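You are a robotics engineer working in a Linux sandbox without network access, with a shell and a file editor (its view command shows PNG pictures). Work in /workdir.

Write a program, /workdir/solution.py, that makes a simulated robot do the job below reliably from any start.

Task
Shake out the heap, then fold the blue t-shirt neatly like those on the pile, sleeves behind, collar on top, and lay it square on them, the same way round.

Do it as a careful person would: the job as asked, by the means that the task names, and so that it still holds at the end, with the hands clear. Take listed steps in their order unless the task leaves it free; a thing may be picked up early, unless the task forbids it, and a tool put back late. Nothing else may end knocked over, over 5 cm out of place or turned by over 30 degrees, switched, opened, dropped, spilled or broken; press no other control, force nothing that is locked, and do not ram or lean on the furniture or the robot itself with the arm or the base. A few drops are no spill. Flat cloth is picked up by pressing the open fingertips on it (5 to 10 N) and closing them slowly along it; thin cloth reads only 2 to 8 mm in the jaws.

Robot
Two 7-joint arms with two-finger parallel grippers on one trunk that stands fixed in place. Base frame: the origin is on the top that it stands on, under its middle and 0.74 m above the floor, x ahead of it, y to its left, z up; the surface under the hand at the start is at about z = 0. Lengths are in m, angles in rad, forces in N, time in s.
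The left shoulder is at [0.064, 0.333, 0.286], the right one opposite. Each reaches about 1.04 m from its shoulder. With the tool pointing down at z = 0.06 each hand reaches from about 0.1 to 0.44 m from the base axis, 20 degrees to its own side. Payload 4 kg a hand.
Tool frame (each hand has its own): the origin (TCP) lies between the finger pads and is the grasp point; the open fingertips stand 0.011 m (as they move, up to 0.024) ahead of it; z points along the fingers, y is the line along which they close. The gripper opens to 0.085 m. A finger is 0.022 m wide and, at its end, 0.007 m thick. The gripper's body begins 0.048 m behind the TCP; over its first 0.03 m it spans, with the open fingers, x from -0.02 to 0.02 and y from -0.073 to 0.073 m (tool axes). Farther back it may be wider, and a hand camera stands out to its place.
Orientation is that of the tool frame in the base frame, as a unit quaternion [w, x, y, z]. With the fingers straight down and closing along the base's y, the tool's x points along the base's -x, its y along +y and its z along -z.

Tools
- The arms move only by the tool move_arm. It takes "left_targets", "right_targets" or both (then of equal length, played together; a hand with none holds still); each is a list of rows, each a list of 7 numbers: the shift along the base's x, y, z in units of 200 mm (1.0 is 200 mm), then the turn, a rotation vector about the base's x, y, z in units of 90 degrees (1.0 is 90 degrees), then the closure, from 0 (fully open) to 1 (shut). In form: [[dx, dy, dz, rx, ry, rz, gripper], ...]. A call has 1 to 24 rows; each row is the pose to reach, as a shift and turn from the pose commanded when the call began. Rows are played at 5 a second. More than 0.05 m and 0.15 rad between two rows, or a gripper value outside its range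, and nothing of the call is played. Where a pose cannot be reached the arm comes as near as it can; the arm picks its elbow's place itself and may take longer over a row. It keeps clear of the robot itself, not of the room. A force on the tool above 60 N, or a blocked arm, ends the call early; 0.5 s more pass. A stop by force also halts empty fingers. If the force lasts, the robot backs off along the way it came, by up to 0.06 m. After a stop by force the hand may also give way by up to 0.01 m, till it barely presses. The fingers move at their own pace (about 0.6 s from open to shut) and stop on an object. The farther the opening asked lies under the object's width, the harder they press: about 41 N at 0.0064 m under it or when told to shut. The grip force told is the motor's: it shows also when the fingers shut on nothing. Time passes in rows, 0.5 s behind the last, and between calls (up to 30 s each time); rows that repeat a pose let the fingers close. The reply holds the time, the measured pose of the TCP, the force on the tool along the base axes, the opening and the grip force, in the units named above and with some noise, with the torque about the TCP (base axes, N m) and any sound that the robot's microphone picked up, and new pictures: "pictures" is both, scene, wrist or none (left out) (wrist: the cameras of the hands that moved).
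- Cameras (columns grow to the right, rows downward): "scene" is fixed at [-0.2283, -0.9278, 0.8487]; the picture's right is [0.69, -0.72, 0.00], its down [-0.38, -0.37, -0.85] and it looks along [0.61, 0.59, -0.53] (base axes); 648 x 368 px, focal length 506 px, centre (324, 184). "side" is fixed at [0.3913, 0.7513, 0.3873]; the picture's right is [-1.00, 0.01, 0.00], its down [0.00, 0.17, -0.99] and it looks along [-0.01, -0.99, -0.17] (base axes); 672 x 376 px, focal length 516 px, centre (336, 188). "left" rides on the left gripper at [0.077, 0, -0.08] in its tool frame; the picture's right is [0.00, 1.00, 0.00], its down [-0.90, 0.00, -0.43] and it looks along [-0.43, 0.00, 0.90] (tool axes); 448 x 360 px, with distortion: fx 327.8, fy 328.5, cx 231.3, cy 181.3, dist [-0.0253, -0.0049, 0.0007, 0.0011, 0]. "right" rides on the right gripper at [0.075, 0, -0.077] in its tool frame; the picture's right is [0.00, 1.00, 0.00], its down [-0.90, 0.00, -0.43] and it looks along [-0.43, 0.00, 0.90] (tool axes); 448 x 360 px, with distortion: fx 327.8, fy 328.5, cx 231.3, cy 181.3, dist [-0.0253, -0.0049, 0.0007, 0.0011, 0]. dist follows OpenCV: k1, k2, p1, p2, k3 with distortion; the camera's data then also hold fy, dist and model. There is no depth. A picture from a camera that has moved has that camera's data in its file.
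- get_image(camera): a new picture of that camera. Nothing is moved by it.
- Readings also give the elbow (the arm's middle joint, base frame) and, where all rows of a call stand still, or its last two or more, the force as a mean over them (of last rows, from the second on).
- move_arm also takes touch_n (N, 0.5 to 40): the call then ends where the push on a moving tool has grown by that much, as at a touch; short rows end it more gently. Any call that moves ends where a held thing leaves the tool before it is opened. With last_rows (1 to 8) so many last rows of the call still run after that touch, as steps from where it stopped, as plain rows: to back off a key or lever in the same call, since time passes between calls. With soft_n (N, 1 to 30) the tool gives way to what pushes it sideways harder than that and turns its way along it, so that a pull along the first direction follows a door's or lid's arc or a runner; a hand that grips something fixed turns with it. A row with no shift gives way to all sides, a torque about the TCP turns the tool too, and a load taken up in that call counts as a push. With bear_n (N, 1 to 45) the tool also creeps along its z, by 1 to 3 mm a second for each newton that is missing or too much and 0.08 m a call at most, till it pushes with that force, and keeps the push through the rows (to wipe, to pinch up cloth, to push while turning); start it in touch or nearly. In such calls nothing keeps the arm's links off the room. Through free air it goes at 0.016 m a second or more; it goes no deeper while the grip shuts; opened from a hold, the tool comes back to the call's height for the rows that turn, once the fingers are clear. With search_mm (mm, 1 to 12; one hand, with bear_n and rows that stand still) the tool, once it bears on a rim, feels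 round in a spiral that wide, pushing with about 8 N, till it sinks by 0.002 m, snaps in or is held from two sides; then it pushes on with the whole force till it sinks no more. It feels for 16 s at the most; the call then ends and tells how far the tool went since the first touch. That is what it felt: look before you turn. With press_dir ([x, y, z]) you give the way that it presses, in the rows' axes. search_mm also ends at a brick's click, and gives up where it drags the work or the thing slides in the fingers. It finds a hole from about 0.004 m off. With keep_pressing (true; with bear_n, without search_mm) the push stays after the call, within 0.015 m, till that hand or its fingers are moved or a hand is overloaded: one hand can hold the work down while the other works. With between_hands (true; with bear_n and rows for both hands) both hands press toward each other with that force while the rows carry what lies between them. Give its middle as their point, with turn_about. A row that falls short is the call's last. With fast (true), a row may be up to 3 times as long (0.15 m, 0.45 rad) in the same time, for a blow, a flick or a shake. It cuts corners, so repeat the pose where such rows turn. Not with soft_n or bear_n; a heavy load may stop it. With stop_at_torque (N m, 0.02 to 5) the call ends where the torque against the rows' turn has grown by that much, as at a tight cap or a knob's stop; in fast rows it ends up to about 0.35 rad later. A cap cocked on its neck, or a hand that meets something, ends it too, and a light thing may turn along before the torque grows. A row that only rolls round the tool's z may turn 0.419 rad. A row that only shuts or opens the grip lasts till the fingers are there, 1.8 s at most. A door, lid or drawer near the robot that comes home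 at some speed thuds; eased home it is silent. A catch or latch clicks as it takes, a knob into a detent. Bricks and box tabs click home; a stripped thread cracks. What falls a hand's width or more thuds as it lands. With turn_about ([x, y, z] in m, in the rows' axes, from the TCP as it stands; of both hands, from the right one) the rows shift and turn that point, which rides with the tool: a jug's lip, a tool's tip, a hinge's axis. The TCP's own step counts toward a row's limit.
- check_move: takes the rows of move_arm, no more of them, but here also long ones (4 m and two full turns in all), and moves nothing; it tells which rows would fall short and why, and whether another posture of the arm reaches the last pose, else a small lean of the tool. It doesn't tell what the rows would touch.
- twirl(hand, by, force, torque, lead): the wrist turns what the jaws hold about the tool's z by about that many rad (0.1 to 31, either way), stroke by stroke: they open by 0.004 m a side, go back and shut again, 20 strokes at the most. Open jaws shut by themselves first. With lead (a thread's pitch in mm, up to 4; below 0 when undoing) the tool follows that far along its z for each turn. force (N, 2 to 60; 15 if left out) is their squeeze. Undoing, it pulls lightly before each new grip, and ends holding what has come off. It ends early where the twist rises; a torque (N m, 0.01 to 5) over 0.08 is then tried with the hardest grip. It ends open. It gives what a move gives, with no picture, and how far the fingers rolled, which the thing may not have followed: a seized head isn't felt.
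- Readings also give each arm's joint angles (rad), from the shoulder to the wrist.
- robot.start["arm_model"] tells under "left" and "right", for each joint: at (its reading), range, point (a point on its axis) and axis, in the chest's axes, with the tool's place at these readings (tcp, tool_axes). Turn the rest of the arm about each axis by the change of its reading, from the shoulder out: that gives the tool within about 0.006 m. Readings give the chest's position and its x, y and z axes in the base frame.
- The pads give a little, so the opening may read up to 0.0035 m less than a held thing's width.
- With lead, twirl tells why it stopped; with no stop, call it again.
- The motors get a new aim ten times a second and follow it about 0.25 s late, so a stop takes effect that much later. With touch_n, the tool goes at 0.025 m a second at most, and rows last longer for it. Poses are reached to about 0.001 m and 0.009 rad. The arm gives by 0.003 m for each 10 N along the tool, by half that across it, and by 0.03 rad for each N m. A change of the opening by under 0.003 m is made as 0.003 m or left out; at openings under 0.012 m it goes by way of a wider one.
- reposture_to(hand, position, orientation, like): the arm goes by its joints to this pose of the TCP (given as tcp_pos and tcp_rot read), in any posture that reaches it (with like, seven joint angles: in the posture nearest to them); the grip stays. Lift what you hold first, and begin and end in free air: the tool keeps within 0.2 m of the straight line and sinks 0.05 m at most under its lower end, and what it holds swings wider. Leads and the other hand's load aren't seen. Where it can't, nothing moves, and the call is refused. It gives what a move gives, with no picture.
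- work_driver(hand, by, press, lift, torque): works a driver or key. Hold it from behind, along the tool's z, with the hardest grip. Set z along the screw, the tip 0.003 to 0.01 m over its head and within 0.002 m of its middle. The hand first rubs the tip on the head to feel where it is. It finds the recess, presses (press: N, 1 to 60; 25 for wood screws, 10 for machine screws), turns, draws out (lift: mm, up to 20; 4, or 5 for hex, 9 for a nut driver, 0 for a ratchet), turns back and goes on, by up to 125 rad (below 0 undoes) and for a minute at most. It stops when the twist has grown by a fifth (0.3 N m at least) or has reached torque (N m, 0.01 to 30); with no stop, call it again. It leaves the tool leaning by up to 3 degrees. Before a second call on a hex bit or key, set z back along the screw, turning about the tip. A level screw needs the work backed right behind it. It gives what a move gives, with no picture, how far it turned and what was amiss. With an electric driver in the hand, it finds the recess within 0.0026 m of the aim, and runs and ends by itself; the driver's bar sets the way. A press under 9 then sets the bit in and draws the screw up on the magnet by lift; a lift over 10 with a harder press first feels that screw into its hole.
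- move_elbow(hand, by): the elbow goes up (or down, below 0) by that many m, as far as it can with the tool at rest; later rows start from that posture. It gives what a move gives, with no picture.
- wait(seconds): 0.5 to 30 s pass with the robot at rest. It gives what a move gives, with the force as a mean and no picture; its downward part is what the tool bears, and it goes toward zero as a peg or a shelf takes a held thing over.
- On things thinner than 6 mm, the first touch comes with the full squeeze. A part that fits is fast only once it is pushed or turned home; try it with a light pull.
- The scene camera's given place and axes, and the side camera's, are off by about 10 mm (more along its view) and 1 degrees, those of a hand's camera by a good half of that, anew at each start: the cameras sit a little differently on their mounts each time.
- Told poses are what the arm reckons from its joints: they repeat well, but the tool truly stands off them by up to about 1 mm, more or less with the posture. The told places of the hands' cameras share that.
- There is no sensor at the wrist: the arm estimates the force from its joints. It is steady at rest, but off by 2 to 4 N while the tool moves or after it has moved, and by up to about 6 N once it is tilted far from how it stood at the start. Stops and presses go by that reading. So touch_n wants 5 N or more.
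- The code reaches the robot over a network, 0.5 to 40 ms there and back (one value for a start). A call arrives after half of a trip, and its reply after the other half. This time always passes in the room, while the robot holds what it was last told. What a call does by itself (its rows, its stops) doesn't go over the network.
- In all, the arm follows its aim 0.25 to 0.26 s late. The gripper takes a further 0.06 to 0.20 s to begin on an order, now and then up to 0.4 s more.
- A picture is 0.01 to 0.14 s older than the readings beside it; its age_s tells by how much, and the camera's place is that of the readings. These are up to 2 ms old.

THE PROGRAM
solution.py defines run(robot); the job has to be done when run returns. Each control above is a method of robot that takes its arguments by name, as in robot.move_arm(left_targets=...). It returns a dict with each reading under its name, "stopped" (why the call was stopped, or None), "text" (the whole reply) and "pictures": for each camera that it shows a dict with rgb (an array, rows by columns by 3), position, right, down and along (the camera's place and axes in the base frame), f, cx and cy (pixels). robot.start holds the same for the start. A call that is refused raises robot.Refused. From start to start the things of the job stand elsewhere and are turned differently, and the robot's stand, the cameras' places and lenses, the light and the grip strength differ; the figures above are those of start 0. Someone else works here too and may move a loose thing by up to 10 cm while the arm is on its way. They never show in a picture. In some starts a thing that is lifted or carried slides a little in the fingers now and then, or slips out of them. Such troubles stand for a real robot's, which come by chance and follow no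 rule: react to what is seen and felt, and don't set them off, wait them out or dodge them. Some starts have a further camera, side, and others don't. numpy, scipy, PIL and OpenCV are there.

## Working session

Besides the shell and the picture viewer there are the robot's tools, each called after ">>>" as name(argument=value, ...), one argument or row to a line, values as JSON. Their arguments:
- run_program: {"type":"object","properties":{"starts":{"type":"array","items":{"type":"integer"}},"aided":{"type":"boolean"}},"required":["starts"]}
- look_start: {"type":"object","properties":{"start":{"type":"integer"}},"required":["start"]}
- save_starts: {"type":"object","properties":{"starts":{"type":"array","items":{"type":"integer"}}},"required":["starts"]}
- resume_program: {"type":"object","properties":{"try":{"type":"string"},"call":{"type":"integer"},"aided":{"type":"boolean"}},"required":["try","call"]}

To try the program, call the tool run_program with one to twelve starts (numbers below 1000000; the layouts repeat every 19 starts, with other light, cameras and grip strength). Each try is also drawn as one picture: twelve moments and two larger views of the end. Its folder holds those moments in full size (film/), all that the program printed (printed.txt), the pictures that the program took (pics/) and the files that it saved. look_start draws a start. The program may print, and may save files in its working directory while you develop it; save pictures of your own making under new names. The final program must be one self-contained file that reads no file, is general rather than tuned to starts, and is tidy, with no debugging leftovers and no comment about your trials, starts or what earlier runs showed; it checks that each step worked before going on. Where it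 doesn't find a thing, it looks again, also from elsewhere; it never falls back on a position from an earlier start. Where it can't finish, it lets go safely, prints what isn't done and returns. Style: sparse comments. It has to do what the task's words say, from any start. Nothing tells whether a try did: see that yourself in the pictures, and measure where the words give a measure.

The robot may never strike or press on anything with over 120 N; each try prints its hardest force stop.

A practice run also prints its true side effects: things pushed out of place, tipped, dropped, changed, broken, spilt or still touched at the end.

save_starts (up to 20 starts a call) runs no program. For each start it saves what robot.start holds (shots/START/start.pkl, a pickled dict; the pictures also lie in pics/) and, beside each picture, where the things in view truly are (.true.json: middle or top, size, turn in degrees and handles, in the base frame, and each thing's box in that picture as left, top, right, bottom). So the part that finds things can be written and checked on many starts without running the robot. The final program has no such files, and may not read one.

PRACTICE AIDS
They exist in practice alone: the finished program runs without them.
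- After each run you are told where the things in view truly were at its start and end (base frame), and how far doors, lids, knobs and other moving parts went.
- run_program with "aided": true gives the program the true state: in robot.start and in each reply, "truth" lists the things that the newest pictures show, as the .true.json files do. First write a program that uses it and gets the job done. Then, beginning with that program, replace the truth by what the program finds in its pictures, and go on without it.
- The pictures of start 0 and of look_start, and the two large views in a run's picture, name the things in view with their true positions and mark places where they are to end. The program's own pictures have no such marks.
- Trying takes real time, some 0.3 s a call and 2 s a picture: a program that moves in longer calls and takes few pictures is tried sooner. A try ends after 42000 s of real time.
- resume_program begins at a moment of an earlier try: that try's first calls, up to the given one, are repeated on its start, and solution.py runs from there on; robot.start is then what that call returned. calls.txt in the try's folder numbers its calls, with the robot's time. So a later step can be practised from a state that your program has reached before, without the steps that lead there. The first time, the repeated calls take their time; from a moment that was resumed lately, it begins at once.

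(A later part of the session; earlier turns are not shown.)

View /workdir/v/a.png

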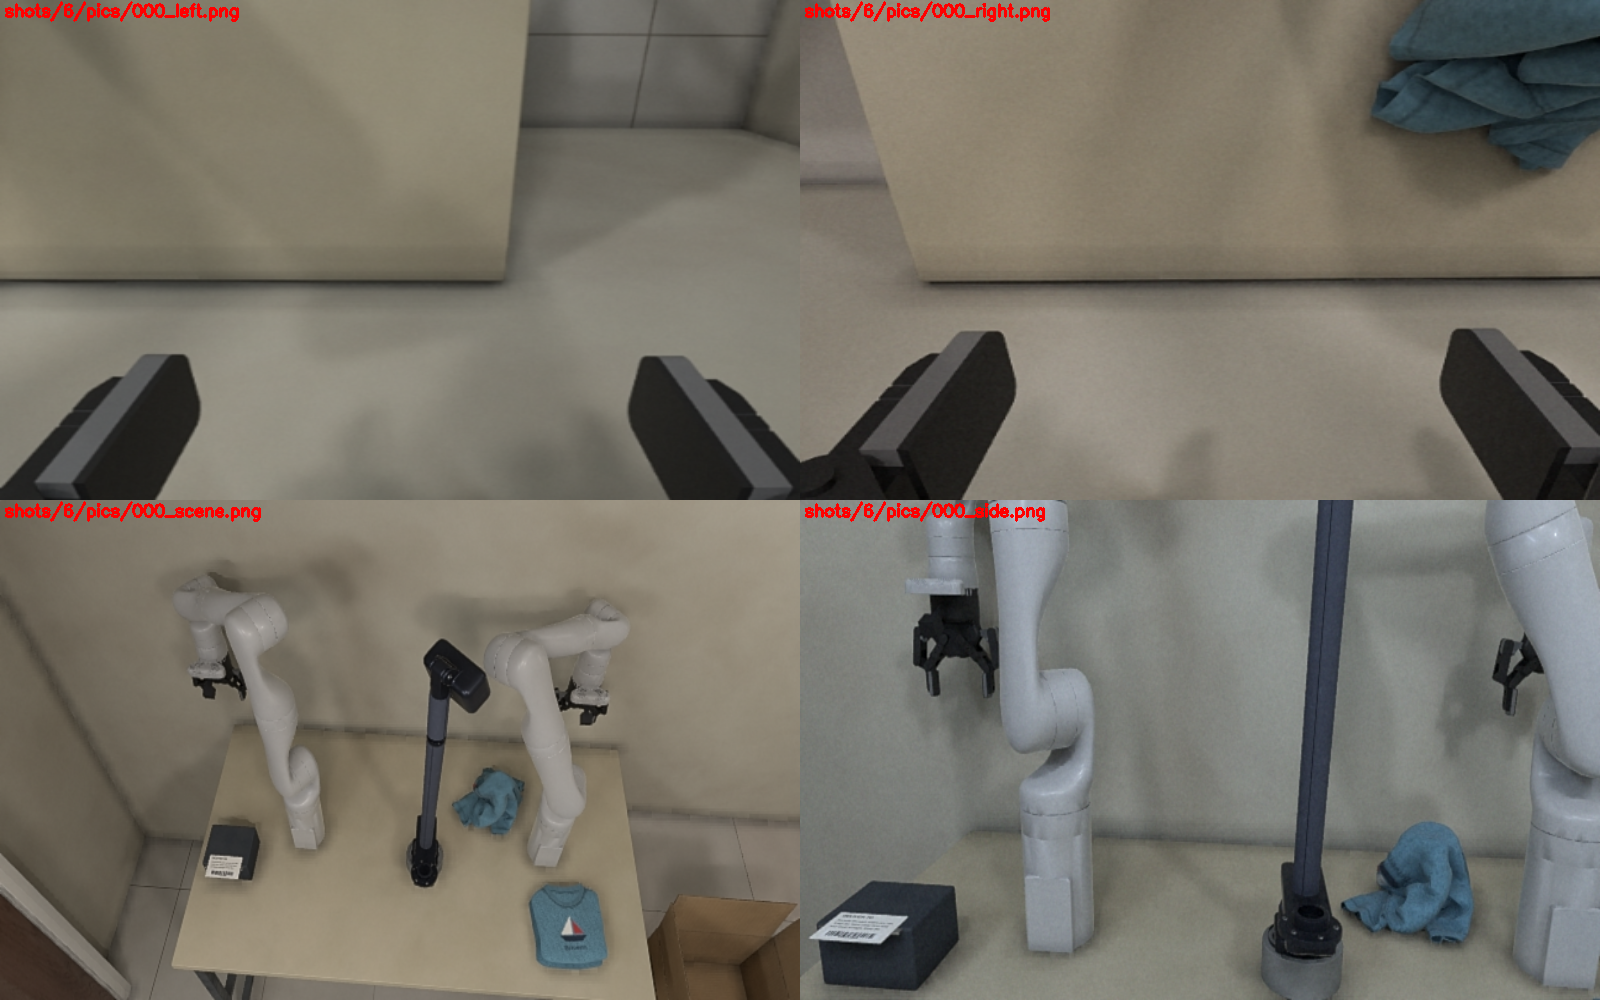

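```bash
cd /workdir; ls; wc -l src/*; cat src/00_head.py src/10_view.py
```

```text
dry.sh
e1.py
e2.py
e3.py
e4.py
e5.py
e5b.py
e6.py
e7.py
e8.py
ed.py
fake.py
geo.py
ik.pkl
kin.py
lib.py
lib0.py
load.txt
mk.sh
mk0.sh
mont.py
mounts.pkl
old_arms.py
pics
runs
shots
shots.py
show.py
solution.py
src
src_13
src_14
src_e8
start0
t1.py
t10.py
t11.py
t12.py
t13.py
t14.py
t15.py
t16.py
t17.py
t18.py
t19.py
t2.py
t20.py
t21.py
t22.py
t23.py
t24.py
t25.py
t26.py
t27.py
t28.py
t29.py
t3.py
t30.py
t31.py
t32.py
t4.py
t5.py
t6.py
t7.py
t8.py
t9.py
tex.pkl
tex.py
v
v13.py
v14.py
walls.pkl
   66 src/00_head.py
  132 src/10_view.py
  192 src/15_cloth.py
  461 src/20_arms.py
   81 src/30_eye.py
  152 src/40_tracks.py
  409 src/50_job.py
   31 src/dev.py
   46 src/wrap.py
 1570 total
"""Shake out a heaped t-shirt, fold it and lay it on the pile."""
import contextlib
import itertools
from dataclasses import dataclass

import cv2
import numpy as np
from scipy import ndimage, optimize
from scipy.spatial.transform import Rotation

HANDS = ('left', 'right')
DEG = np.pi / 180


class GiveUp(Exception):
    """The job cannot be finished."""


class Blocked(Exception):
    """A move cannot be planned, or was stopped on its way."""


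class Mishap(Exception):
    """The shirt is no longer as the work needs it."""


    """A step was not begun, and can be tried after a new look."""


def other(hand):
    return HANDS[1 - HANDS.index(hand)]


def unit(angle):
    return np.stack([np.cos(angle), np.sin(angle)], -1)


def across(v):
    return np.stack([-v[..., 1], v[..., 0]], -1)


def bearing(v):
    return np.arctan2(v[..., 1], v[..., 0])


def wrap(angle):
    return (angle + np.pi) % (2 * np.pi) - np.pi


def length(v):
    return np.linalg.norm(v, axis=-1)


def direction(v):
    return v / np.maximum(length(v), 1e-9)[..., None]


def dot(a, b):
    return (a * b).sum(-1)


def at_height(xy, z):
    xy = np.asarray(xy, float)
    return np.concatenate([xy, np.broadcast_to(z, xy.shape[:-1])[..., None]], -1)


# ---------------------------------------------------------------- pictures

class Grid:
    """A raster over the table: columns along x, rows along y."""

    def __init__(self, low, high, cell):
        self.low, self.cell = np.asarray(low, float), cell
        self.shape = tuple(np.ceil((np.asarray(high) - low) / cell).astype(int)[::-1])
        rows, columns = np.indices(self.shape)
        self.xy = self.low + cell * np.stack([columns, rows], -1)

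    @classmethod
    def around(cls, centre, radius, cell):
        return cls(np.asarray(centre) - radius, np.asarray(centre) + radius, cell)

    def pixel(self, xy):
        return (np.asarray(xy) - self.low) / self.cell

    def place(self, pixel):
        return self.low + self.cell * np.asarray(pixel, float)

    def read(self, image, xy, outside=0.0):
        pixel = self.pixel(xy)
        flat = pixel.reshape(-1, 2).T[::-1]
        values = ndimage.map_coordinates(image, flat, output=float, order=1, cval=outside)
        return values.reshape(pixel.shape[:-1])

    def fill(self, *polygons):
        image = np.zeros(self.shape, np.uint8)
        for polygon in polygons:
            cv2.fillPoly(image, [np.round(self.pixel(polygon) * 8).astype(np.int32)], 1, shift=3)
        return image > 0

    def distance(self, mask):
        """Signed distance to the mask in metres, negative inside it."""
        outer, inner = (cv2.distanceTransform(m.astype(np.uint8), cv2.DIST_L2, 5) for m in (~mask, mask))
        return np.clip((outer - inner + np.where(mask, 0.5, -0.5)) * self.cell, -1, 1)


class View:
    """A picture with its camera."""

    def __init__(self, picture):
        self.rgb = np.asarray(picture['rgb'])
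        self.told = (np.array(picture['position'], float),
                     np.array([picture[k] for k in ('right', 'down', 'along')], float))
        self.position, self.axes = self.told
        self.focal = np.array([picture['f'], picture.get('fy', picture['f'])])
        self.centre = np.array([picture['cx'], picture['cy']])
        self.dist = np.array(picture.get('dist', np.zeros(5)), float)
        self.clear = np.ones(self.rgb.shape[:2], np.uint8)

    def correct(self, mount):
        """Apply a shift and turn of the camera on its mount."""
        position, axes = self.told
        self.position = position + mount[:3] @ axes
        self.axes = Rotation.from_rotvec(mount[3:6]).as_matrix() @ axes
        return self

    def project(self, points):
        local = (points - self.position) @ self.axes.T
        depth = np.maximum(local[..., 2], 1e-3)
        x, y = np.clip(local[..., 0] / depth, -1.5, 1.5), np.clip(local[..., 1] / depth, -1.5, 1.5)
        k1, k2, p1, p2, k3 = self.dist
        r2 = x * x + y * y
        scale = 1 + r2 * (k1 + r2 * (k2 + r2 * k3))
        bent = np.stack([x * scale + 2 * p1 * x * y + p2 * (r2 + 2 * x * x),
                         y * scale + p1 * (r2 + 2 * y * y) + 2 * p2 * x * y], -1)
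        return np.where(local[..., 2:] > 0.01, bent * self.focal + self.centre, -1e3)

    def rays(self, pixels):
        flat = ((np.asarray(pixels, float) - self.centre) / self.focal).reshape(-1, 1, 2)
        ideal = cv2.undistortPoints(flat, np.eye(3), self.dist).reshape(np.shape(pixels))
        return direction(at_height(ideal, 1.0) @ self.axes)

    def hide_fingers(self):
        """Mask the dark fingers that reach in from the lower edge."""
        rgb = cv2.GaussianBlur(self.rgb, (0, 0), 1).astype(float)
        level = np.percentile(rgb.max(-1), 75)
        dark = (rgb.max(-1) < 0.5 * level) & (rgb[..., 2] - rgb[..., 0] < 0.25 * rgb[..., 2] + 3)
        height, width = dark.shape
        dark[:int(0.55 * height)] = False
        for half in (slice(0, width // 2), slice(width // 2, width)):
            labels, _ = ndimage.label(cv2.morphologyEx(dark[:, half].astype(np.uint8), cv2.MORPH_OPEN,
                                                       np.ones((5, 5))))
            finger = np.isin(labels, labels[-1][labels[-1] > 0])
            if finger.any():
                hull = cv2.convexHull(np.argwhere(finger)[:, ::-1] + [half.start, 0])
                cv2.fillPoly(self.clear, [hull], 0)
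        self.clear = cv2.erode(self.clear, np.ones((13, 13)))
        return self

    def hide_spheres(self, centres, radii):
        rays, offsets = self.rays(np.indices(self.clear.shape[::-1]).T), centres - self.position
        cosines = np.sqrt(np.maximum(1 - (radii / length(offsets)) ** 2, 0))
        self.clear[(rays @ direction(offsets).T > cosines).any(-1)] = 0
        return self

    def from_above(self, grid, z=0.0):
        """The picture laid on the plane at height z, and where it is valid."""
        pixels = self.project(at_height(grid.xy, z)).astype(np.float32)
        image = cv2.remap(self.rgb, pixels, None, cv2.INTER_CUBIC, borderMode=cv2.BORDER_REPLICATE)
        return image.astype(np.float32), cv2.remap(self.clear, pixels, None, cv2.INTER_NEAREST) > 0


def blueness(rgb):
    return (0.5 * (rgb[..., 1] + rgb[..., 2]) - rgb[..., 0]) / (rgb.max(-1) + 12.0)


def find_wall(views, bases):
    """The wall as (normal, offset): the longest dark line in the table's plane."""
    grid = Grid((-0.5, -1.0), (1.1, 1.0), 0.003)
    angles = np.arange(0, 360, 0.5) * DEG
    votes = np.zeros((len(angles), 400))
    for view in views:
        image, valid = view.from_above(grid)
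        shade = np.log(image.mean(-1) + 5)
        depth = cv2.morphologyEx(cv2.GaussianBlur(shade, (0, 0), 0.7), cv2.MORPH_BLACKHAT, np.ones((7, 7)))
        usable = cv2.erode((valid & (blueness(image) < 0.15)).astype(np.uint8), np.ones((7, 7))) > 0
        line = usable & (depth > 0.06)
        weights, points = np.minimum(depth[line], 0.3), grid.xy[line]
        for k, normal in enumerate(unit(angles)):
            bins = np.clip(np.round(points @ normal / grid.cell).astype(int), 0, 399)
            votes[k] += np.bincount(bins, weights, 400)
    votes[:, [0, -1]] = 0
    votes = ndimage.gaussian_filter1d(votes, 2, axis=1)
    offsets = np.arange(400) * grid.cell
    votes[offsets < (unit(angles) @ bases.T).max(1, keepdims=True) + 0.06] = 0
    k, j = np.unravel_index(votes.argmax(), votes.shape)
    return (unit(angles[k]), offsets[j]) if votes[k, j] > 5 else None
```

```bash
cd /workdir; cat src/15_cloth.py
```

```text
# ---------------------------------------------------------------- cloth in pictures

@dataclass
class Frame:
    """Coordinates on the table: v runs along the axis, toward the collar, and u to its left."""
    origin: np.ndarray
    axis: np.ndarray

    def at(self, u, v):
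        return self.origin + np.multiply.outer(u, across(self.axis)) + np.multiply.outer(v, self.axis)

    def local(self, xy):
        return (xy - self.origin) @ np.array([across(self.axis), self.axis]).T

    def moved(self, u, v, turn=0.0):
        return Frame(self.at(u, v), unit(bearing(self.axis) + turn))


def detail(image):
    shade = np.log(image.mean(-1) + 8)
    return cv2.GaussianBlur(shade, (0, 0), 0.7) - cv2.GaussianBlur(shade, (0, 0), 7)


def shrunk(mask, cells):
    kernel = cv2.getStructuringElement(cv2.MORPH_ELLIPSE, (2 * cells + 1,) * 2)
    return cv2.erode(mask.astype(np.uint8), kernel) > 0


def cloth_in(image, valid):
    blue = blueness(cv2.GaussianBlur(image, (0, 0), 0.6))
    split = 0.12
    for _ in range(3):
        cloth, rest = blue[valid & (blue > split)], blue[valid & (blue <= split)]
        if min(len(cloth), len(rest)) > 200:
            split = np.clip(0.55 * np.median(cloth) + 0.45 * np.median(rest), 0.05, 0.25)
    return valid & (blue > split)


def peak(scores):
    """The best score of a map and its place, to a part of a cell."""
    _, best, _, (x, y) = cv2.minMaxLoc(scores)
    if not (0 < x < scores.shape[1] - 1 and 0 < y < scores.shape[0] - 1):
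        return -1.0, np.array([x, y], float)
    lines = scores[y, x - 1:x + 2], scores[y - 1:y + 2, x]
    return best, np.array([x, y]) + [0.5 * (a - c) / min(a - 2 * b + c, -1e-6) for a, b, c in lines]


class Spots:
    """Spots on the cloth that were found again in several pictures."""

    def __init__(self, views, centre, z, doubt, reach):
        self.views, self.z, self.trust = list(views), z, 0.0012 / doubt
        grid, half = Grid.around(centre, 0.2, 0.0012), 13
        reach = int(reach / grid.cell)
        layers = [view.from_above(grid, z) for view in views]
        images = [detail(image) for image, _ in layers]
        inner = [shrunk(ndimage.binary_fill_holes(cloth_in(*layer)) & layer[1], half) for layer in layers]
        border = np.pad(np.ones(np.subtract(grid.shape, 2 * (half + reach + 1)), bool), half + reach + 1)
        first = np.argmax([mask.sum() for mask in inner])
        corners = cv2.goodFeaturesToTrack(images[first], 50, 0.01, 9, mask=(inner[first] & border).astype(np.uint8), blockSize=9)
        corners = np.zeros((0, 2), int) if corners is None else corners[:, 0].astype(int)
        places, found = np.zeros((len(corners), len(views), 2)), np.zeros((len(corners), len(views)))
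        for (k, (x, y)), (j, image) in itertools.product(enumerate(corners), enumerate(images)):
            patch, window = (picture[y - r:y + r + 1, x - r:x + r + 1] for picture, r in ((images[first], half), (image, half + reach)))
            scores = cv2.matchTemplate(window, patch, cv2.TM_CCOEFF_NORMED)
            score, shift = peak(scores)
            places[k, j] = shift - reach + (x, y)
            rival = cv2.circle(scores, tuple(shift.round().astype(int)), 4, -1.0, -1).max()
            found[k, j] = score > max(0.6, rival + 0.08) and inner[j][int(places[k, j, 1]), int(places[k, j, 0])]
        points = at_height(grid.place(places), z)[found.sum(1) > 1]
        self.found = found[found.sum(1) > 1]
        self.rays = np.stack([direction(points[:, j] - view.position) @ view.axes.T for j, view in enumerate(views)], 1)

    def meet(self, mount):
        """Where the rays to each spot meet, and by how much they miss it and it misses the likely height."""
        origins = np.array([view.correct(mount).position for view in self.views])
        rays = np.einsum('svi,vij->svj', self.rays, np.array([view.axes for view in self.views]))
        normal = self.found[..., None, None] * (np.eye(3) - rays[..., None] * rays[..., None, :])
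        level = np.diag([0, 0, self.trust ** 2])
        points = np.linalg.solve(normal.sum(1) + level, (normal @ origins[..., None]).sum(1) + level[:, 2:] * self.z)
        misses = normal @ (points[:, None] - origins[..., None])
        return points[..., 0], np.append(misses, self.trust * (points[:, 2] - self.z))


def calibrate(bundles, mount):
    """The camera's shift and turn on its mount that make its pictures agree."""
    def misses(trial):
        parts = [np.arcsinh(spots.meet(trial)[1] / 0.0012) / np.sqrt(len(spots.found) + 10) for spots in bundles]
        return np.concatenate(parts + [trial / ([0.005] * 3 + [0.01] * 3)])

    return optimize.least_squares(misses, mount, x_scale=0.005, max_nfev=30).x


def trace(*lines, mirror=True):
    """Points (u, v) along the given lines and their mirror images."""
    points = np.concatenate([np.linspace(a, b, int(length(np.subtract(b, a)) / 0.008) + 1, endpoint=False)
                             for line in lines for a, b in zip(line, line[1:])])
    return np.vstack([points, points * [-1, 1]]) if mirror else points


class Shape:
    """The cloth that some pictures show, laid on the plane at height z."""

    def __init__(self, views, grid, z, newest=False):
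        """Cloth is where no picture shows bare table; with `newest`, where the last one to see a place does not."""
        self.grid = grid
        self.seen, self.marks, bare, bright = np.zeros((4, *grid.shape), bool)
        for view in views:
            image, valid = view.from_above(grid, z)
            blue = cloth_in(image, valid)
            table = valid & ~ndimage.binary_fill_holes(blue)
            self.seen |= valid
            self.marks |= valid & ~table & ~blue & (image[..., 0] > np.median(image[blue, 0] if blue.any() else 0))
            bare = bare & ~(newest & valid) | table
            if table.any():
                bright |= valid & (image.mean(-1) > 0.4 * np.median(image[table]))
        self.mask, self.dark = ndimage.binary_fill_holes(self.seen & ~bare), self.seen & ~bright

    def without(self, polygon):
        """Treat an area as unseen."""
        self.seen = self.seen & ~self.grid.fill(polygon)
        self.mask = self.mask & self.seen
        return self

    def patches(self, mask, least):
        labels, count = ndimage.label(~shrunk(~shrunk(mask, 2), 2))
        sizes = np.bincount(labels.ravel())[1:] * self.grid.cell ** 2
        return [ndimage.binary_fill_holes(labels == k + 1) for k in np.argsort(-sizes) if sizes[k] > least]

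    def keep(self, patch):
        self.mask = self.mask & patch
        return self

    @property
    def points(self):
        return self.grid.xy[self.mask]

    def prints(self):
        """The middles of the bright parts of all prints that show."""
        marks = self.marks & shrunk(self.mask, 3)
        labels, count = ndimage.label(~shrunk(~marks, round(0.012 / self.grid.cell)))
        groups = [self.grid.xy[marks & (labels == k + 1)] for k in range(count)]
        return [np.median(spots, axis=0) for spots in groups if len(spots) * self.grid.cell ** 2 > 0.0003]

    def print_centre(self, near, radius):
        return next((centre for centre in self.prints() if length(centre - near) < radius), None)

    def fit(self, outline, near=None, around=None):
        """The frame in which an outline lies best on the cloth's edge, and the share of it that does."""
        distance, known = self.grid.distance(self.mask), shrunk(self.seen, 3).astype(np.float32)
        middle = outline.mean(0)
        u, v = (outline - middle).T

        def gaps(pose):
            axis = unit(pose[..., 2:])
            xy = pose[..., None, :2] + u[:, None] * across(axis) + v[:, None] * axis
            return np.abs(self.grid.read(distance, xy)), self.grid.read(known, xy)

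        def cost(pose, scale=0.003):
            gap, weight = gaps(pose)
            return (weight * np.log1p((gap / scale) ** 2) + (1 - weight) * 1.5).mean(-1)

        if near is None:
            step, depth = round(0.012 / self.grid.cell), np.hypot(u, v).min()
            centres = self.grid.xy[::step, ::step][np.abs(distance[::step, ::step] + depth - 0.005) < 0.022]
            centres = centres if around is None else centres[length(centres - around) < 0.05]
            seeds = np.array([[*centre, turn] for centre in centres for turn in np.arange(60) * 6 * DEG])
            if not len(seeds):
                return None, 0.0
            costs = cost(seeds, 0.008).reshape(-1, 4, 15).swapaxes(0, 1).reshape(4, -1)
            seeds = seeds.reshape(-1, 4, 15, 3).swapaxes(0, 1).reshape(4, -1, 3)[np.arange(4), costs.argmin(1)]
        else:
            shifts = itertools.product(*[np.arange(-5, 6) * 0.01] * 2, np.arange(-3, 4) * 4 * DEG)
            seeds = np.array([*near.at(*middle), bearing(near.axis)]) + list(shifts)
            seeds = seeds[[cost(seeds, 0.008).argmin()]]
        simplex = np.vstack([np.zeros(3), np.diag([0.005, 0.005, 0.04])])
        pose = min((optimize.minimize(cost, seed, method='Nelder-Mead', options=dict(initial_simplex=seed + simplex))
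                    for seed in seeds), key=lambda result: result.fun).x
        gap, weight = gaps(pose)
        return Frame(pose[:2], unit(pose[2])).moved(*-middle), np.mean(weight * (gap < 0.007)) / max(weight.mean(), 0.8)

    def sides(self, frame, rows):
        """How far the cloth reaches to the left and to the right at each v."""
        u, v = frame.local(self.points).T
        bands = np.abs(v - np.asarray(rows)[:, None]) < 0.006
        return np.where(bands, u, -1).max(1), np.where(bands, -u, -1).max(1)

    def ends(self, frame, low, high):
        """The least and the greatest v of the cloth between two u."""
        u, v = frame.local(self.points).T
        inside = v[(u > low) & (u < high)]
        return np.percentile(inside, [0.3, 99.7]) if len(inside) else np.zeros(2)
```

```bash
cd /workdir; cat src/20_arms.py
```

```text
# ---------------------------------------------------------------- arms
# A pose is [x, y, z, yaw, pitch, roll, opening]. The place is that of the fingertips, yaw is the
# bearing of the camera's side of the hand, and pitch leans the wrist toward that side.

WIDEST = 0.085
HAND_SPHERES = np.array([
    [0, 0, -0.26, 0.047], [0, 0, -0.21, 0.047], [0, 0, -0.16, 0.047], [0.055, 0, -0.16, 0.033],
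    [0, 0, -0.11, 0.042], [0.083, 0, -0.09, 0.028], [-0.05, 0, -0.1, 0.022],
    [0, 0.038, -0.06, 0.026], [0, -0.038, -0.06, 0.026], [0, 0.008, -0.005, 0.014], [0, -0.008, -0.005, 0.014]])
SPREAD = np.array([0, 0, 0, 0, 0, 0, 0, 0.12, -0.12, 0.5, -0.5])
RADII = np.concatenate([[0.06, 0.065, 0.075, 0.065, 0.055, 0.055], HAND_SPHERES[:, 3]])
MARGIN = 0.012
SWAY = 0.02 * (np.arange(len(RADII)) == 2)
JOINT_MARGINS = np.array([0.04, 0.1, 0.1, 0, 0.1, 0.08, 0.28])
SWINGS = np.outer([0, 0.2, -0.2, 0.45, -0.45, 0.75, -0.75], [1, 0, 1, 0, 0, 0, 0])
TOLERABLE, AIRBORNE = 4.0, 0.095
TILTS = np.vstack([[0, 0], 14 * DEG * unit(np.arange(4) * 90 * DEG), 28 * DEG * unit(np.arange(8) * 45 * DEG)])


def tip_length(opening):
    return 0.024 - 0.013 * (opening / WIDEST) ** 2.6


def tool_axes(pose):
    cy, cp, cr = np.moveaxis(np.cos(pose[..., 3:6]), -1, 0)
    sy, sp, sr = np.moveaxis(np.sin(pose[..., 3:6]), -1, 0)
    return np.stack([cy * cp, sy * cp, -sp,
                     sy * cr - cy * sp * sr, -sy * sp * sr - cy * cr, -cp * sr,
                     -cy * sp * cr - sy * sr, cy * sr - sy * sp * cr, -cp * cr], -1).reshape(cy.shape + (3, 3))


def tool_point(pose):
    return pose[..., :3] - tip_length(pose[..., 6:]) * tool_axes(pose)[..., 2, :]


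def make_poses(xy, z, closing, lean=(0.0, 0.0), opening=0.0):
    """Poses whose jaws close along the bearing `closing`, the wrist leaning along the vector `lean`."""
    xy, lean = np.asarray(xy, float), np.asarray(lean, float)
    yaw = np.asarray(closing) + np.pi / 2
    parts = xy[..., 0], xy[..., 1], z, yaw, dot(lean, unit(yaw)), dot(lean, unit(np.asarray(closing))), opening
    return np.stack(np.broadcast_arrays(*parts), -1)


def raised(pose, by, opening=None):
    pose = pose + np.multiply.outer(by, np.eye(7)[2])
    if opening is not None:
        pose[..., 6] = opening
    return pose


def efforts(path):
    """How many plain rows each step of a path takes."""
    turns = Rotation.from_matrix(tool_axes(path))
    return np.maximum(length(np.diff(tool_point(path), axis=0)) / 0.047, (turns[1:].inv() * turns[:-1]).magnitude() / 0.142)


def excess(value):
    return (np.maximum(value, 0) / 0.003) ** 2


def soften(strain):
    return 2 * np.sqrt(strain + 1) - 2


class Arm:
    """One arm, reckoned with its elbow up unless the elbow's place is given."""

    def __init__(self, start, hand):
        model, chest, origin = start['arm_model'][hand], np.array(start['chest axes']), start['chest position']
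        self.at, self.limits = np.array(model['at']), np.array(model['range'])[:, 1]
        self.points, self.axes = model['point'] @ chest + origin, direction(model['axis'] @ chest)
        self.tcp, self.tool = model['tcp'] @ chest + origin, model['tool_axes'] @ chest
        self.base, self.sense = self.points[0, :2], np.sign(self.axes[0, 2])
        self.shoulder = np.append(self.base, self.points[1, 2])
        self.upper, self.fore, self.hand = length(np.diff([*self.points[1::2], self.tcp], axis=0))

    def skeleton(self, pose):
        axes = tool_axes(pose)
        tcp = pose[..., :3] - tip_length(pose[..., 6:]) * axes[..., 2, :]
        wrist = tcp - self.hand * axes[..., 2, :]
        span = length(wrist - self.shoulder)[..., None]
        along = (wrist - self.shoulder) / span
        out = np.minimum((span ** 2 + self.upper ** 2 - self.fore ** 2) / (2 * span), self.upper)
        up = direction(np.eye(3)[2] - along * along[..., 2:])
        return axes, tcp, wrist, self.shoulder + out * along + np.sqrt(self.upper ** 2 - out ** 2) * up

    def azimuth(self, pose):
        return bearing(self.skeleton(pose)[2][..., :2] - self.base)

    def body(self, pose, elbow=None):
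        """Centres of the spheres that cover the arm, and how far it is beyond its joints' limits."""
        axes, tcp, wrist, highest = self.skeleton(pose)
        elbow = highest if elbow is None else elbow
        local = HAND_SPHERES[:, :3] + (SPREAD * pose[..., 6:])[..., None] * np.eye(3)[1]
        links = [elbow + k * (self.shoulder - elbow) for k in (0.55, 0.25)] + \
                [elbow + k * (wrist - elbow) for k in (0, 0.33, 0.66, 1)]
        hand = np.broadcast_to(tcp[..., None, :] + local @ axes, (*elbow.shape[:-1], len(HAND_SPHERES), 3))
        centres = np.concatenate([np.stack(links, -2), hand], -2)
        span, azimuth = length(wrist - self.shoulder), bearing(wrist[..., :2] - self.base)
        bend = np.arccos(np.clip(dot(direction(wrist - elbow), axes[..., 2, :]), -1, 1))
        beyond = (0.262 - span, span - (self.upper + self.fore - 0.02), 0.16 - length(wrist[..., :2] - self.base),
                  0.1 * (bend - self.limits[5] + 0.1), 0.1 * (np.abs(azimuth) - self.limits[0] + 0.04),
                  0.1 * (np.abs(pose[..., 3] - azimuth) - self.limits[6] + 0.4))
        return centres, sum(map(excess, beyond))

    def joints(self, pose):
        axes, _, wrist, elbow = self.skeleton(pose)
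        azimuth = self.azimuth(pose)
        upper, fore = (np.arctan2(v[:2] @ unit(azimuth), v[2]) for v in (elbow - self.shoulder, wrist - elbow))
        x, _, z = Rotation.from_euler('ZY', [azimuth, fore]).inv().apply(axes)
        twist = wrap(2 * bearing(z)) / 2
        bend = np.arctan2(z[:2] @ unit(twist), z[2])
        spin = -bearing(-Rotation.from_euler('ZY', [twist, bend]).inv().apply(x))
        spin = pose[3] - azimuth + wrap(spin - pose[3] + azimuth)
        return np.array([self.sense * azimuth, upper, 0, wrap(fore - upper), -self.sense * twist, bend, self.sense * spin])

    def follow(self, joints, poses):
        """Joint angles and elbows along a path, from several postures; the robot takes the least joint motion."""
        angles, elbows = [], []
        for goal, axes in zip(tool_point(poses).repeat(2, 0), tool_axes(poses).repeat(2, 0)):
            turn, shift, pivots, spins = np.tile(np.eye(3), (len(joints), 1, 1)), 0, [], []
            for point, axis, change in zip(self.points, self.axes, (joints - self.at).T):
                pivots.append(turn @ point + shift)
                spins.append(turn @ axis)
                turn = turn @ Rotation.from_rotvec(np.outer(change, axis)).as_matrix()
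                shift = pivots[-1] - turn @ point
            tcp = turn @ self.tcp + shift
            jacobian = np.concatenate([np.cross(spins, tcp - pivots), spins], -1).swapaxes(0, 1)
            miss = np.hstack([goal - tcp, np.cross(self.tool @ turn.swapaxes(1, 2), axes).sum(1) / 2])
            pull = np.linalg.solve(jacobian.swapaxes(1, 2) @ jacobian + 1e-4 * np.eye(6), miss[..., None])
            joints = joints + np.clip(jacobian @ pull, -0.4, 0.4)[..., 0]
            angles.append(joints)
            elbows.append(pivots[3])
        return np.stack(angles[1::2], 1), np.stack(elbows[1::2], 1)

    def untwisted(self, poses):
        return poses - np.eye(7)[3] * 2 * np.pi * np.round(np.mean(poses[..., 3] - self.azimuth(poses)) / (2 * np.pi))

    def polar(self, pose):
        offset, azimuth = pose[:2] - self.base, self.azimuth(pose)
        return np.array([azimuth + wrap(bearing(offset) - azimuth), length(offset), *pose[2:]])

    def cartesian(self, polar):
        return np.concatenate([self.base + polar[..., 1:2] * unit(polar[..., 0]), polar[..., 2:]], -1)


@dataclass
class Plan:
    paths: np.ndarray
    hands: tuple
    strain: float
    cost: float

    def part(self, frames):
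        return {hand: self.paths[HANDS.index(hand), frames] for hand in self.hands}


class Planner:
    """Keeps the arms off the wall, the things on the table and each other."""

    def __init__(self, start):
        self.arms = {hand: Arm(start, hand) for hand in HANDS}
        self.wall = None
        # Upright cylinders [x, y, radius, top]: the arms' columns, then the mast between them.
        self.posts = np.array([[*arm.base, 0.057, 0.34] for arm in self.arms.values()] +
                              [[0, 0, 0.052, 0.06], [0.045, 0, 0.04, 0.11], [-0.025, 0, 0.04, 0.25], [-0.085, 0, 0.055, 1.0]])
        self.rest = {}

    def alone(self, hand, poses, elbows=None):
        centres, strain = self.arms[hand].body(poses, elbows)
        radii = RADII + MARGIN
        strain = strain + excess(centres[..., :2] @ self.wall[0] + radii + SWAY - self.wall[1]).sum(-1)
        strain = strain + excess(RADII[6:-2] + 0.005 - centres[..., 6:-2, 2]).sum(-1)
        x, y, z = np.moveaxis(centres[..., 2:, None, :], -1, 0)
        beside = np.hypot(x - self.posts[:, 0], y - self.posts[:, 1]) - self.posts[:, 2]
        gaps = np.maximum(beside, z - self.posts[:, 3]).min(-1)
        return centres, strain + excess(np.minimum(radii[2:], 0.057) - gaps).sum(-1)

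    def together(self, paths, elbows=(None, None)):
        (left, first), (right, second) = map(self.alone, HANDS, paths, elbows)
        squares = dot(left, left)[..., None] + dot(right, right)[..., None, :] - 2 * left @ np.swapaxes(right, -1, -2)
        gaps = np.sqrt(np.maximum(squares, 0)) - RADII - RADII[:, None]
        return first + second + excess(MARGIN + 0.008 - gaps).sum((-1, -2))

    def rehearse(self, paths, postures):
        """How much worse than planned each pose turns out, for each pair of first postures."""
        troubles, elbows = [], []
        for arm, path, joints in zip(self.arms.values(), paths, postures):
            angles, elbow = arm.follow(joints, path)
            beyond = np.delete(np.abs(angles) - arm.limits + JOINT_MARGINS, 3, -1)
            troubles.append(excess(0.1 * beyond).sum(-1) + excess(length(elbow - arm.skeleton(path)[3]) - 0.12))
            elbows.append(elbow)
        strain = self.together(paths, (elbows[0][:, None], elbows[1])) + troubles[0][:, None] + troubles[1]
        return np.maximum(soften(strain) - soften(self.together(paths)) - 2, 0)

    def relax(self, paths, hands, stiffness=4.0):
        """Turn and lean the hands till they keep clear; where the fingertips press, both stay level."""
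        slack = np.zeros(paths.shape)
        for k in map(HANDS.index, hands):
            slack[k, :, 3:6] = 12 * DEG
            slack[k, paths[k, :, 2] < 0.005, 3:6] = 8 * DEG, 10 * DEG, 0
        free = np.argwhere(slack.any(1))
        probes = np.zeros((2, len(free) + 1, 1, 7))
        probes[free[:, 0], np.arange(len(free)) + 1, 0, free[:, 1]] = 1e-5
        scale = slack / np.maximum(slack.max(1, keepdims=True), 1e-9)

        def cost(flat):
            bends = flat.reshape(slack.shape)
            strains = self.together((paths + bends * slack)[:, None] + probes)
            slope = np.zeros(slack.shape)
            slope[free[:, 0], :, free[:, 1]] = (strains[1:] - strains[0]) / 1e-5
            steps = np.diff(bends * scale, axis=1)
            slope = slope * slack + 2 * bends - 2 * stiffness * scale * np.diff(steps, axis=1, prepend=0, append=0)
            return strains[0].sum() + (bends ** 2).sum() + stiffness * (steps ** 2).sum(), slope.ravel()

        result = optimize.minimize(cost, np.zeros(slack.size), jac=True, method='L-BFGS-B',
                                   options=dict(maxfun=90, ftol=1e-4))
        paths = paths + result.x.reshape(slack.shape) * slack
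        return Plan(paths, tuple(hands), self.together(paths).max(), result.fun / paths.shape[1])

    def grips(self, hand, track):
        """The two ways round in which a hand can follow a track."""
        flipped = track * [1, 1, 1, 1, -1, -1, 1] + np.eye(7)[3] * np.pi
        return np.array([self.arms[hand].untwisted(poses) for poses in (track, flipped)])

    def sketch(self, tracks, hands=None):
        """Ways to share one or two tracks between the hands, as (rough cost, paths, hands), best first."""
        frames = np.arange(len(tracks[0]))
        tilts = np.zeros((len(TILTS), 1, len(frames), 7))
        tilts[..., 4:6] = TILTS[:, None, None]
        tilts[:, :, tracks[0][:, 2] < 0.005, 5] = 0
        ways = {}
        for hand in hands or HANDS:
            poses = np.concatenate([self.grips(hand, track) for track in tracks])
            price = dot(tilts, tilts) / (12 * DEG) ** 2
            best = (soften(self.alone(hand, poses + tilts)[1]) + price).argmin(0)
            ways[hand] = list(zip(poses, poses + tilts[best, 0, frames], price[best, 0, frames].mean(1)))
        options = []
        for chosen in [hands] if hands else itertools.permutations(HANDS, len(tracks)):
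            lists = [ways[hand][2 * chosen.index(hand):][:2] if hand in chosen else
                     [(np.tile(self.rest[hand], (len(frames), 1)),) * 2 + (0,)] for hand in HANDS]
            options += [(*map(np.array, zip(*pair)), chosen) for pair in itertools.product(*lists)]
        strains = soften(self.together(np.stack([option[1] for option in options], 1))).mean(1)
        return sorted(((strain + prices.sum(), paths, chosen)
                       for strain, (paths, _, prices, chosen) in zip(strains, options)), key=lambda option: option[0])

    def plan(self, tracks, hands=None, tries=3):
        """The best paths along one or two tracks."""
        plans = []
        for _, paths, chosen in self.sketch(tracks, hands)[:tries]:
            plans.append(self.relax(paths, chosen))
            if plans[-1].cost < 0.3:
                break
        return min(plans, key=lambda plan: plan.cost)

    def amend(self, plan, tracks):
        """The same grips, taken through other places."""
        paths = plan.paths.copy()
        for hand, poses in zip(plan.hands, tracks):
            paths[HANDS.index(hand), :, :3] = poses[:, :3]
        return self.relax(paths, plan.hands)

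    def route(self, starts, ends):
        """A way through free air for both hands, from random trees grown at its two ends."""
        arms, random = list(self.arms.values()), np.random.default_rng(0)
        first, last = (np.array([arm.polar(pose) for arm, pose in zip(arms, pair)]) for pair in (starts, ends))
        allowed = TOLERABLE / 2 + 1.5 * self.together(np.stack([starts, ends], 1)).max()

        def poses(states):
            return np.array([arm.cartesian(states[..., k, :]) for k, arm in enumerate(arms)])

        def far(a, b):
            return length((a - b) * [0.5, 1, 1, 0.2, 0.35, 0.35, 0]).max(-1)

        def free(a, b):
            return self.together(poses(np.linspace(a, b, 32))).max(0) < allowed

        def extent(way):
            return sum(map(far, way, way[1:]))

        trees, ways = ([[first]], [[last]]), [[first, last]] if free(first, last) else []
        for spread in np.linspace(0.3, 1.3, 50):
            if len(ways) > 25 or ways and min(map(extent, ways)) < (1 + spread) * far(first, last) + 0.1:
                break
            shares = np.clip(random.uniform(-0.5, 1.5, (80, 2, 1)) + random.normal(0, spread / 4, (80, 2, 7)), 0, 1)
            vias = first + shares * (last - first) + spread * random.normal(0, [0.35, 0.08, 0.06, 0.4, 0.2, 0.2, 0], (80, 2, 7))
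            vias[..., 2] = np.maximum(vias[..., 2], np.minimum(first, last)[:, 2])
            vias = vias[(self.together(poses(vias)) < TOLERABLE / 4) & (vias[..., 1] > 0.12).all(1)][:40]
            if not len(vias):
                continue
            links = []
            for tree in trees:
                tips = np.array([chain[-1] for chain in tree])
                nearest = far(vias[:, None], tips).argmin(1)
                links.append([tree[k] + [via] if good else None for k, via, good in zip(nearest, vias, free(tips[nearest], vias))])
                tree.extend(filter(None, links[-1]))
            ways += [out + back[-2::-1] for out, back in zip(*links) if out and back]
        if not ways:
            raise Blocked('no free way')
        way = min(ways, key=extent)
        return poses(np.concatenate([np.linspace(a, b, int(far(a, b) / 0.01) + 2)[1:] for a, b in zip(way, way[1:])]))

    def choose_rests(self, work):
        """Poses in which each hand waits, out of the camera's sight of the work."""
        for hand, arm in self.arms.items():
            toward = bearing(work - arm.base)
            turn, radius, z, pitch = (a.ravel() for a in np.meshgrid(
                np.arange(-70, 71, 10) * DEG, (0.22, 0.27, 0.32), (0.25, 0.33, 0.41), (-0.3, 0, 0.3)))
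            xy = arm.base + radius[:, None] * unit(toward + turn)
            poses = np.column_stack([xy, z, toward + turn, pitch, 0 * z, 0 * z])
            centres, strain = self.alone(hand, poses)
            nearness = np.maximum(0.46 - 0.4 * np.minimum(centres[..., 2], 0.5) - length(centres[..., :2] - work), 0).max(-1)
            room = np.maximum((centres[..., :2] @ self.wall[0] + RADII).max(-1) + 0.05 - self.wall[1], 0)
            between = np.maximum(0.42 - length(xy - self.arms[other(hand)].base), 0)
            self.rest[hand] = poses[np.argmin(strain + 30 * (nearness + room + between) + 2 * np.abs(turn) + np.abs(pitch) - 3 * radius)]


class Body:
    """Drives the robot and keeps the poses that it was last told."""

    def __init__(self, robot):
        self.robot, self.reading = robot, robot.start
        self.planner = Planner(robot.start)
        self.pose, self.pinching = {}, set()
        for hand, arm in self.planner.arms.items():
            yaw = bearing(robot.start[hand + '_tcp_pos'][:2] - arm.base) + arm.sense * self.joints(hand)[6]
            self.pose[hand] = self.measured(hand, yaw, self.width(hand))

    def joints(self, hand):
        return np.array(self.reading[hand + '_joint angles'])

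    def width(self, hand):
        return float(np.clip(self.reading[hand + '_grip_width'], 0, WIDEST))

    def measured(self, hand, near_yaw, opening):
        turn = Rotation.from_quat(np.roll(self.reading[hand + '_tcp_rot'], -1))
        tips = self.reading[hand + '_tcp_pos'] + turn.apply([0, 0, tip_length(opening)])
        yaw, pitch, roll = (turn * Rotation.from_euler('x', np.pi)).as_euler('ZYX')
        return np.array([*tips, near_yaw + wrap(yaw - near_yaw), pitch, roll, opening])

    def play(self, paths, fast=False, smooth=False, patience=2, **options):
        """Move hands through poses, together; tell why they stopped, if they did."""
        paths = {hand: np.vstack([self.pose[hand], path]) for hand, path in paths.items()}
        steps = np.max([efforts(path) for path in paths.values()], 0) / (3 if fast else 1) + 1e-6
        if smooth:
            total = np.append(0, np.cumsum(steps))
            clock = np.interp(np.linspace(0, total[-1], int(total[-1] * 1.02) + 2)[1:], total, np.arange(len(total)))
        else:
            clock = np.concatenate([k + np.arange(1, n + 1) / n for k, n in enumerate(np.ceil(steps * 1.02))])
        rows = {hand: np.column_stack([np.interp(clock, np.arange(len(path)), c) for c in path.T])
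                for hand, path in paths.items()}
        while True:
            count = self.safe_rows({hand: poses[:24] for hand, poses in rows.items()})
            targets = {hand + '_targets': self.targets(hand, poses[:count]) for hand, poses in rows.items()}
            self.reading = self.robot.move_arm(**targets, **options, **({'fast': True} if fast else {}))
            stopped, short = self.reading['stopped'], 'out of reach' in self.reading['text']
            for hand, poses in rows.items():
                aim = poses[count - 1]
                self.pose[hand] = self.measured(hand, aim[3], aim[6]) if stopped or short else aim
            if stopped:
                return stopped
            if short:
                done = np.argmin(sum(length(poses[:count, :4] - self.pose[hand][:4]) for hand, poses in rows.items()))
                return self.catch_up({hand: poses[done:] for hand, poses in rows.items()}, patience, **options)
            rows = {hand: poses[count:] for hand, poses in rows.items() if count < len(poses)}
            if not rows:
                return None

    def catch_up(self, rows, patience, **options):
        """After a pose that fell short, bring the elbows up and go on."""
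        if not patience:
            missed = max(length(poses[-1, :3] - self.pose[hand][:3]) for hand, poses in rows.items())
            return 'out of reach' if missed > 0.012 else None
        for hand, arm in self.planner.arms.items():
            if self.pose[hand][2] > AIRBORNE:
                self.reposture(hand, arm.joints(self.pose[hand]))
            else:
                self.reading = self.robot.move_elbow(hand=hand, by=0.2)
        return self.play(rows, patience=patience - 1, **options)

    def safe_rows(self, rows):
        """The elbows wander as the hands move: set them if need be, and tell how many rows can go after that."""
        count = max(map(len, rows.values()))
        paths = np.array([rows.get(hand, [self.pose[hand]] * count) for hand in HANDS])
        airborne = np.all([poses[:, 2] > AIRBORNE for poses in rows.values()], 0)
        stops = [k for k in range(3, count) if airborne[k - 1]] + [count]
        for attempt in range(3):
            trouble = self.planner.rehearse(paths, [self.joints(hand)[None] for hand in HANDS])[0, 0]
            if attempt == 2 or not trouble[:stops[0]].any() or not self.swing_elbows(paths, stops[0]):
                return max((stop for stop in stops if not trouble[:stop].any()), default=stops[0])

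    def swing_elbows(self, paths, stop):
        """Take the postures from which the paths keep clearest, above all till the stop; tell if any changed."""
        postures = []
        for hand, arm in self.planner.arms.items():
            pose = self.pose[hand]
            swung = arm.follow(arm.joints(pose) + SWINGS, np.array([pose] * 3))[0][:, -1]
            postures.append(np.vstack([self.joints(hand), *swung[:len(swung) * (pose[2] > AIRBORNE)]]))
        trouble = self.planner.rehearse(paths, postures)
        left, right = (np.append(0, 1 + np.abs(SWINGS[:len(joints) - 1, 0])) for joints in postures)
        costs = trouble[..., :stop].sum(-1) + 0.15 * (trouble > 0).sum(-1) + left[:, None] + right
        best = np.unravel_index(costs.argmin(), costs.shape)
        for hand, joints, k in zip(HANDS, postures, best):
            if k:
                self.reposture(hand, joints[k])
        return any(best)

    def reposture(self, hand, joints):
        """Swing an elbow with the hand where it is, in small steps if it holds cloth."""
        pose, now = self.pose[hand], self.joints(hand)
        steps = 1 + int(np.abs(joints - now).max() / 0.6) * (hand in self.pinching)
        quaternion = np.roll(Rotation.from_matrix(tool_axes(pose).T).as_quat(), 1).tolist()
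        with contextlib.suppress(self.robot.Refused):
            for like in np.linspace(now, joints, steps + 1)[1:].tolist():
                self.reading = self.robot.reposture_to(hand=hand, position=tool_point(pose).tolist(),
                                                       orientation=quaternion, like=like)
                if self.reading['stopped']:
                    self.pose[hand] = self.measured(hand, pose[3], pose[6])
                    raise Blocked(self.reading['stopped'])

    def targets(self, hand, poses):
        turns = Rotation.from_matrix(np.swapaxes(tool_axes(poses), 1, 2) @ tool_axes(self.pose[hand]))
        return np.column_stack([(tool_point(poses) - tool_point(self.pose[hand])) / 0.2,
                                turns.as_rotvec() / (np.pi / 2), np.clip(1 - poses[:, 6] / WIDEST, 0, 1)]).tolist()

    def move(self, paths, **options):
        trouble = self.play(paths, **options)
        if trouble:
            raise Blocked(trouble)

    def travel(self, goals):
        """Go through free air; a hand with no goal goes to its rest."""
        starts = np.array([self.pose[hand] for hand in HANDS])
        ends = np.array([goals.get(hand, self.planner.rest[hand]) for hand in HANDS])
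        self.move(dict(zip(HANDS, self.planner.route(starts, ends))), smooth=True)

    def holds(self, hand):
        return hand in self.pinching and self.pose[hand][6] == 0 and self.width(hand) > 0.0012

    def pinch(self, plan):
        """From above the cloth, press the open fingertips on it and close them along it."""
        paths = plan.part([1, 1, 2])
        for poses in paths.values():
            poses[2, 3:6] = poses[0, 3:6]
            poses[:, 2] += np.array([0.018, 0, 0]) + 0.009 * abs(np.sin(poses[0, 4]))
        self.move({hand: poses[:2] for hand, poses in paths.items()})
        self.pinching |= set(paths)
        self.move({hand: poses[2] for hand, poses in paths.items()})

    def release(self, ends):
        """Open the fingers, draw back along them and rise; `ends` gives the opened and the risen pose."""
        opening, leaving = {}, {}
        for hand, (opened, risen) in ends.items():
            held = self.pose[hand].copy()
            opened = np.concatenate([opened[:3], held[3:6], opened[6:]])
            held[2] = opened[2] = opened[2] + opened[6] / 2 * abs(np.sin(held[5])) + 0.009 * abs(np.sin(held[4]))
            opening[hand] = np.linspace(held, opened, 3)
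            leaving[hand] = [raised(opened - np.append(0.03 * tool_axes(opened)[2], np.zeros(4)), 0.01), risen]
        self.play(opening)
        self.pinching -= set(ends)
        self.play(leaving)
```

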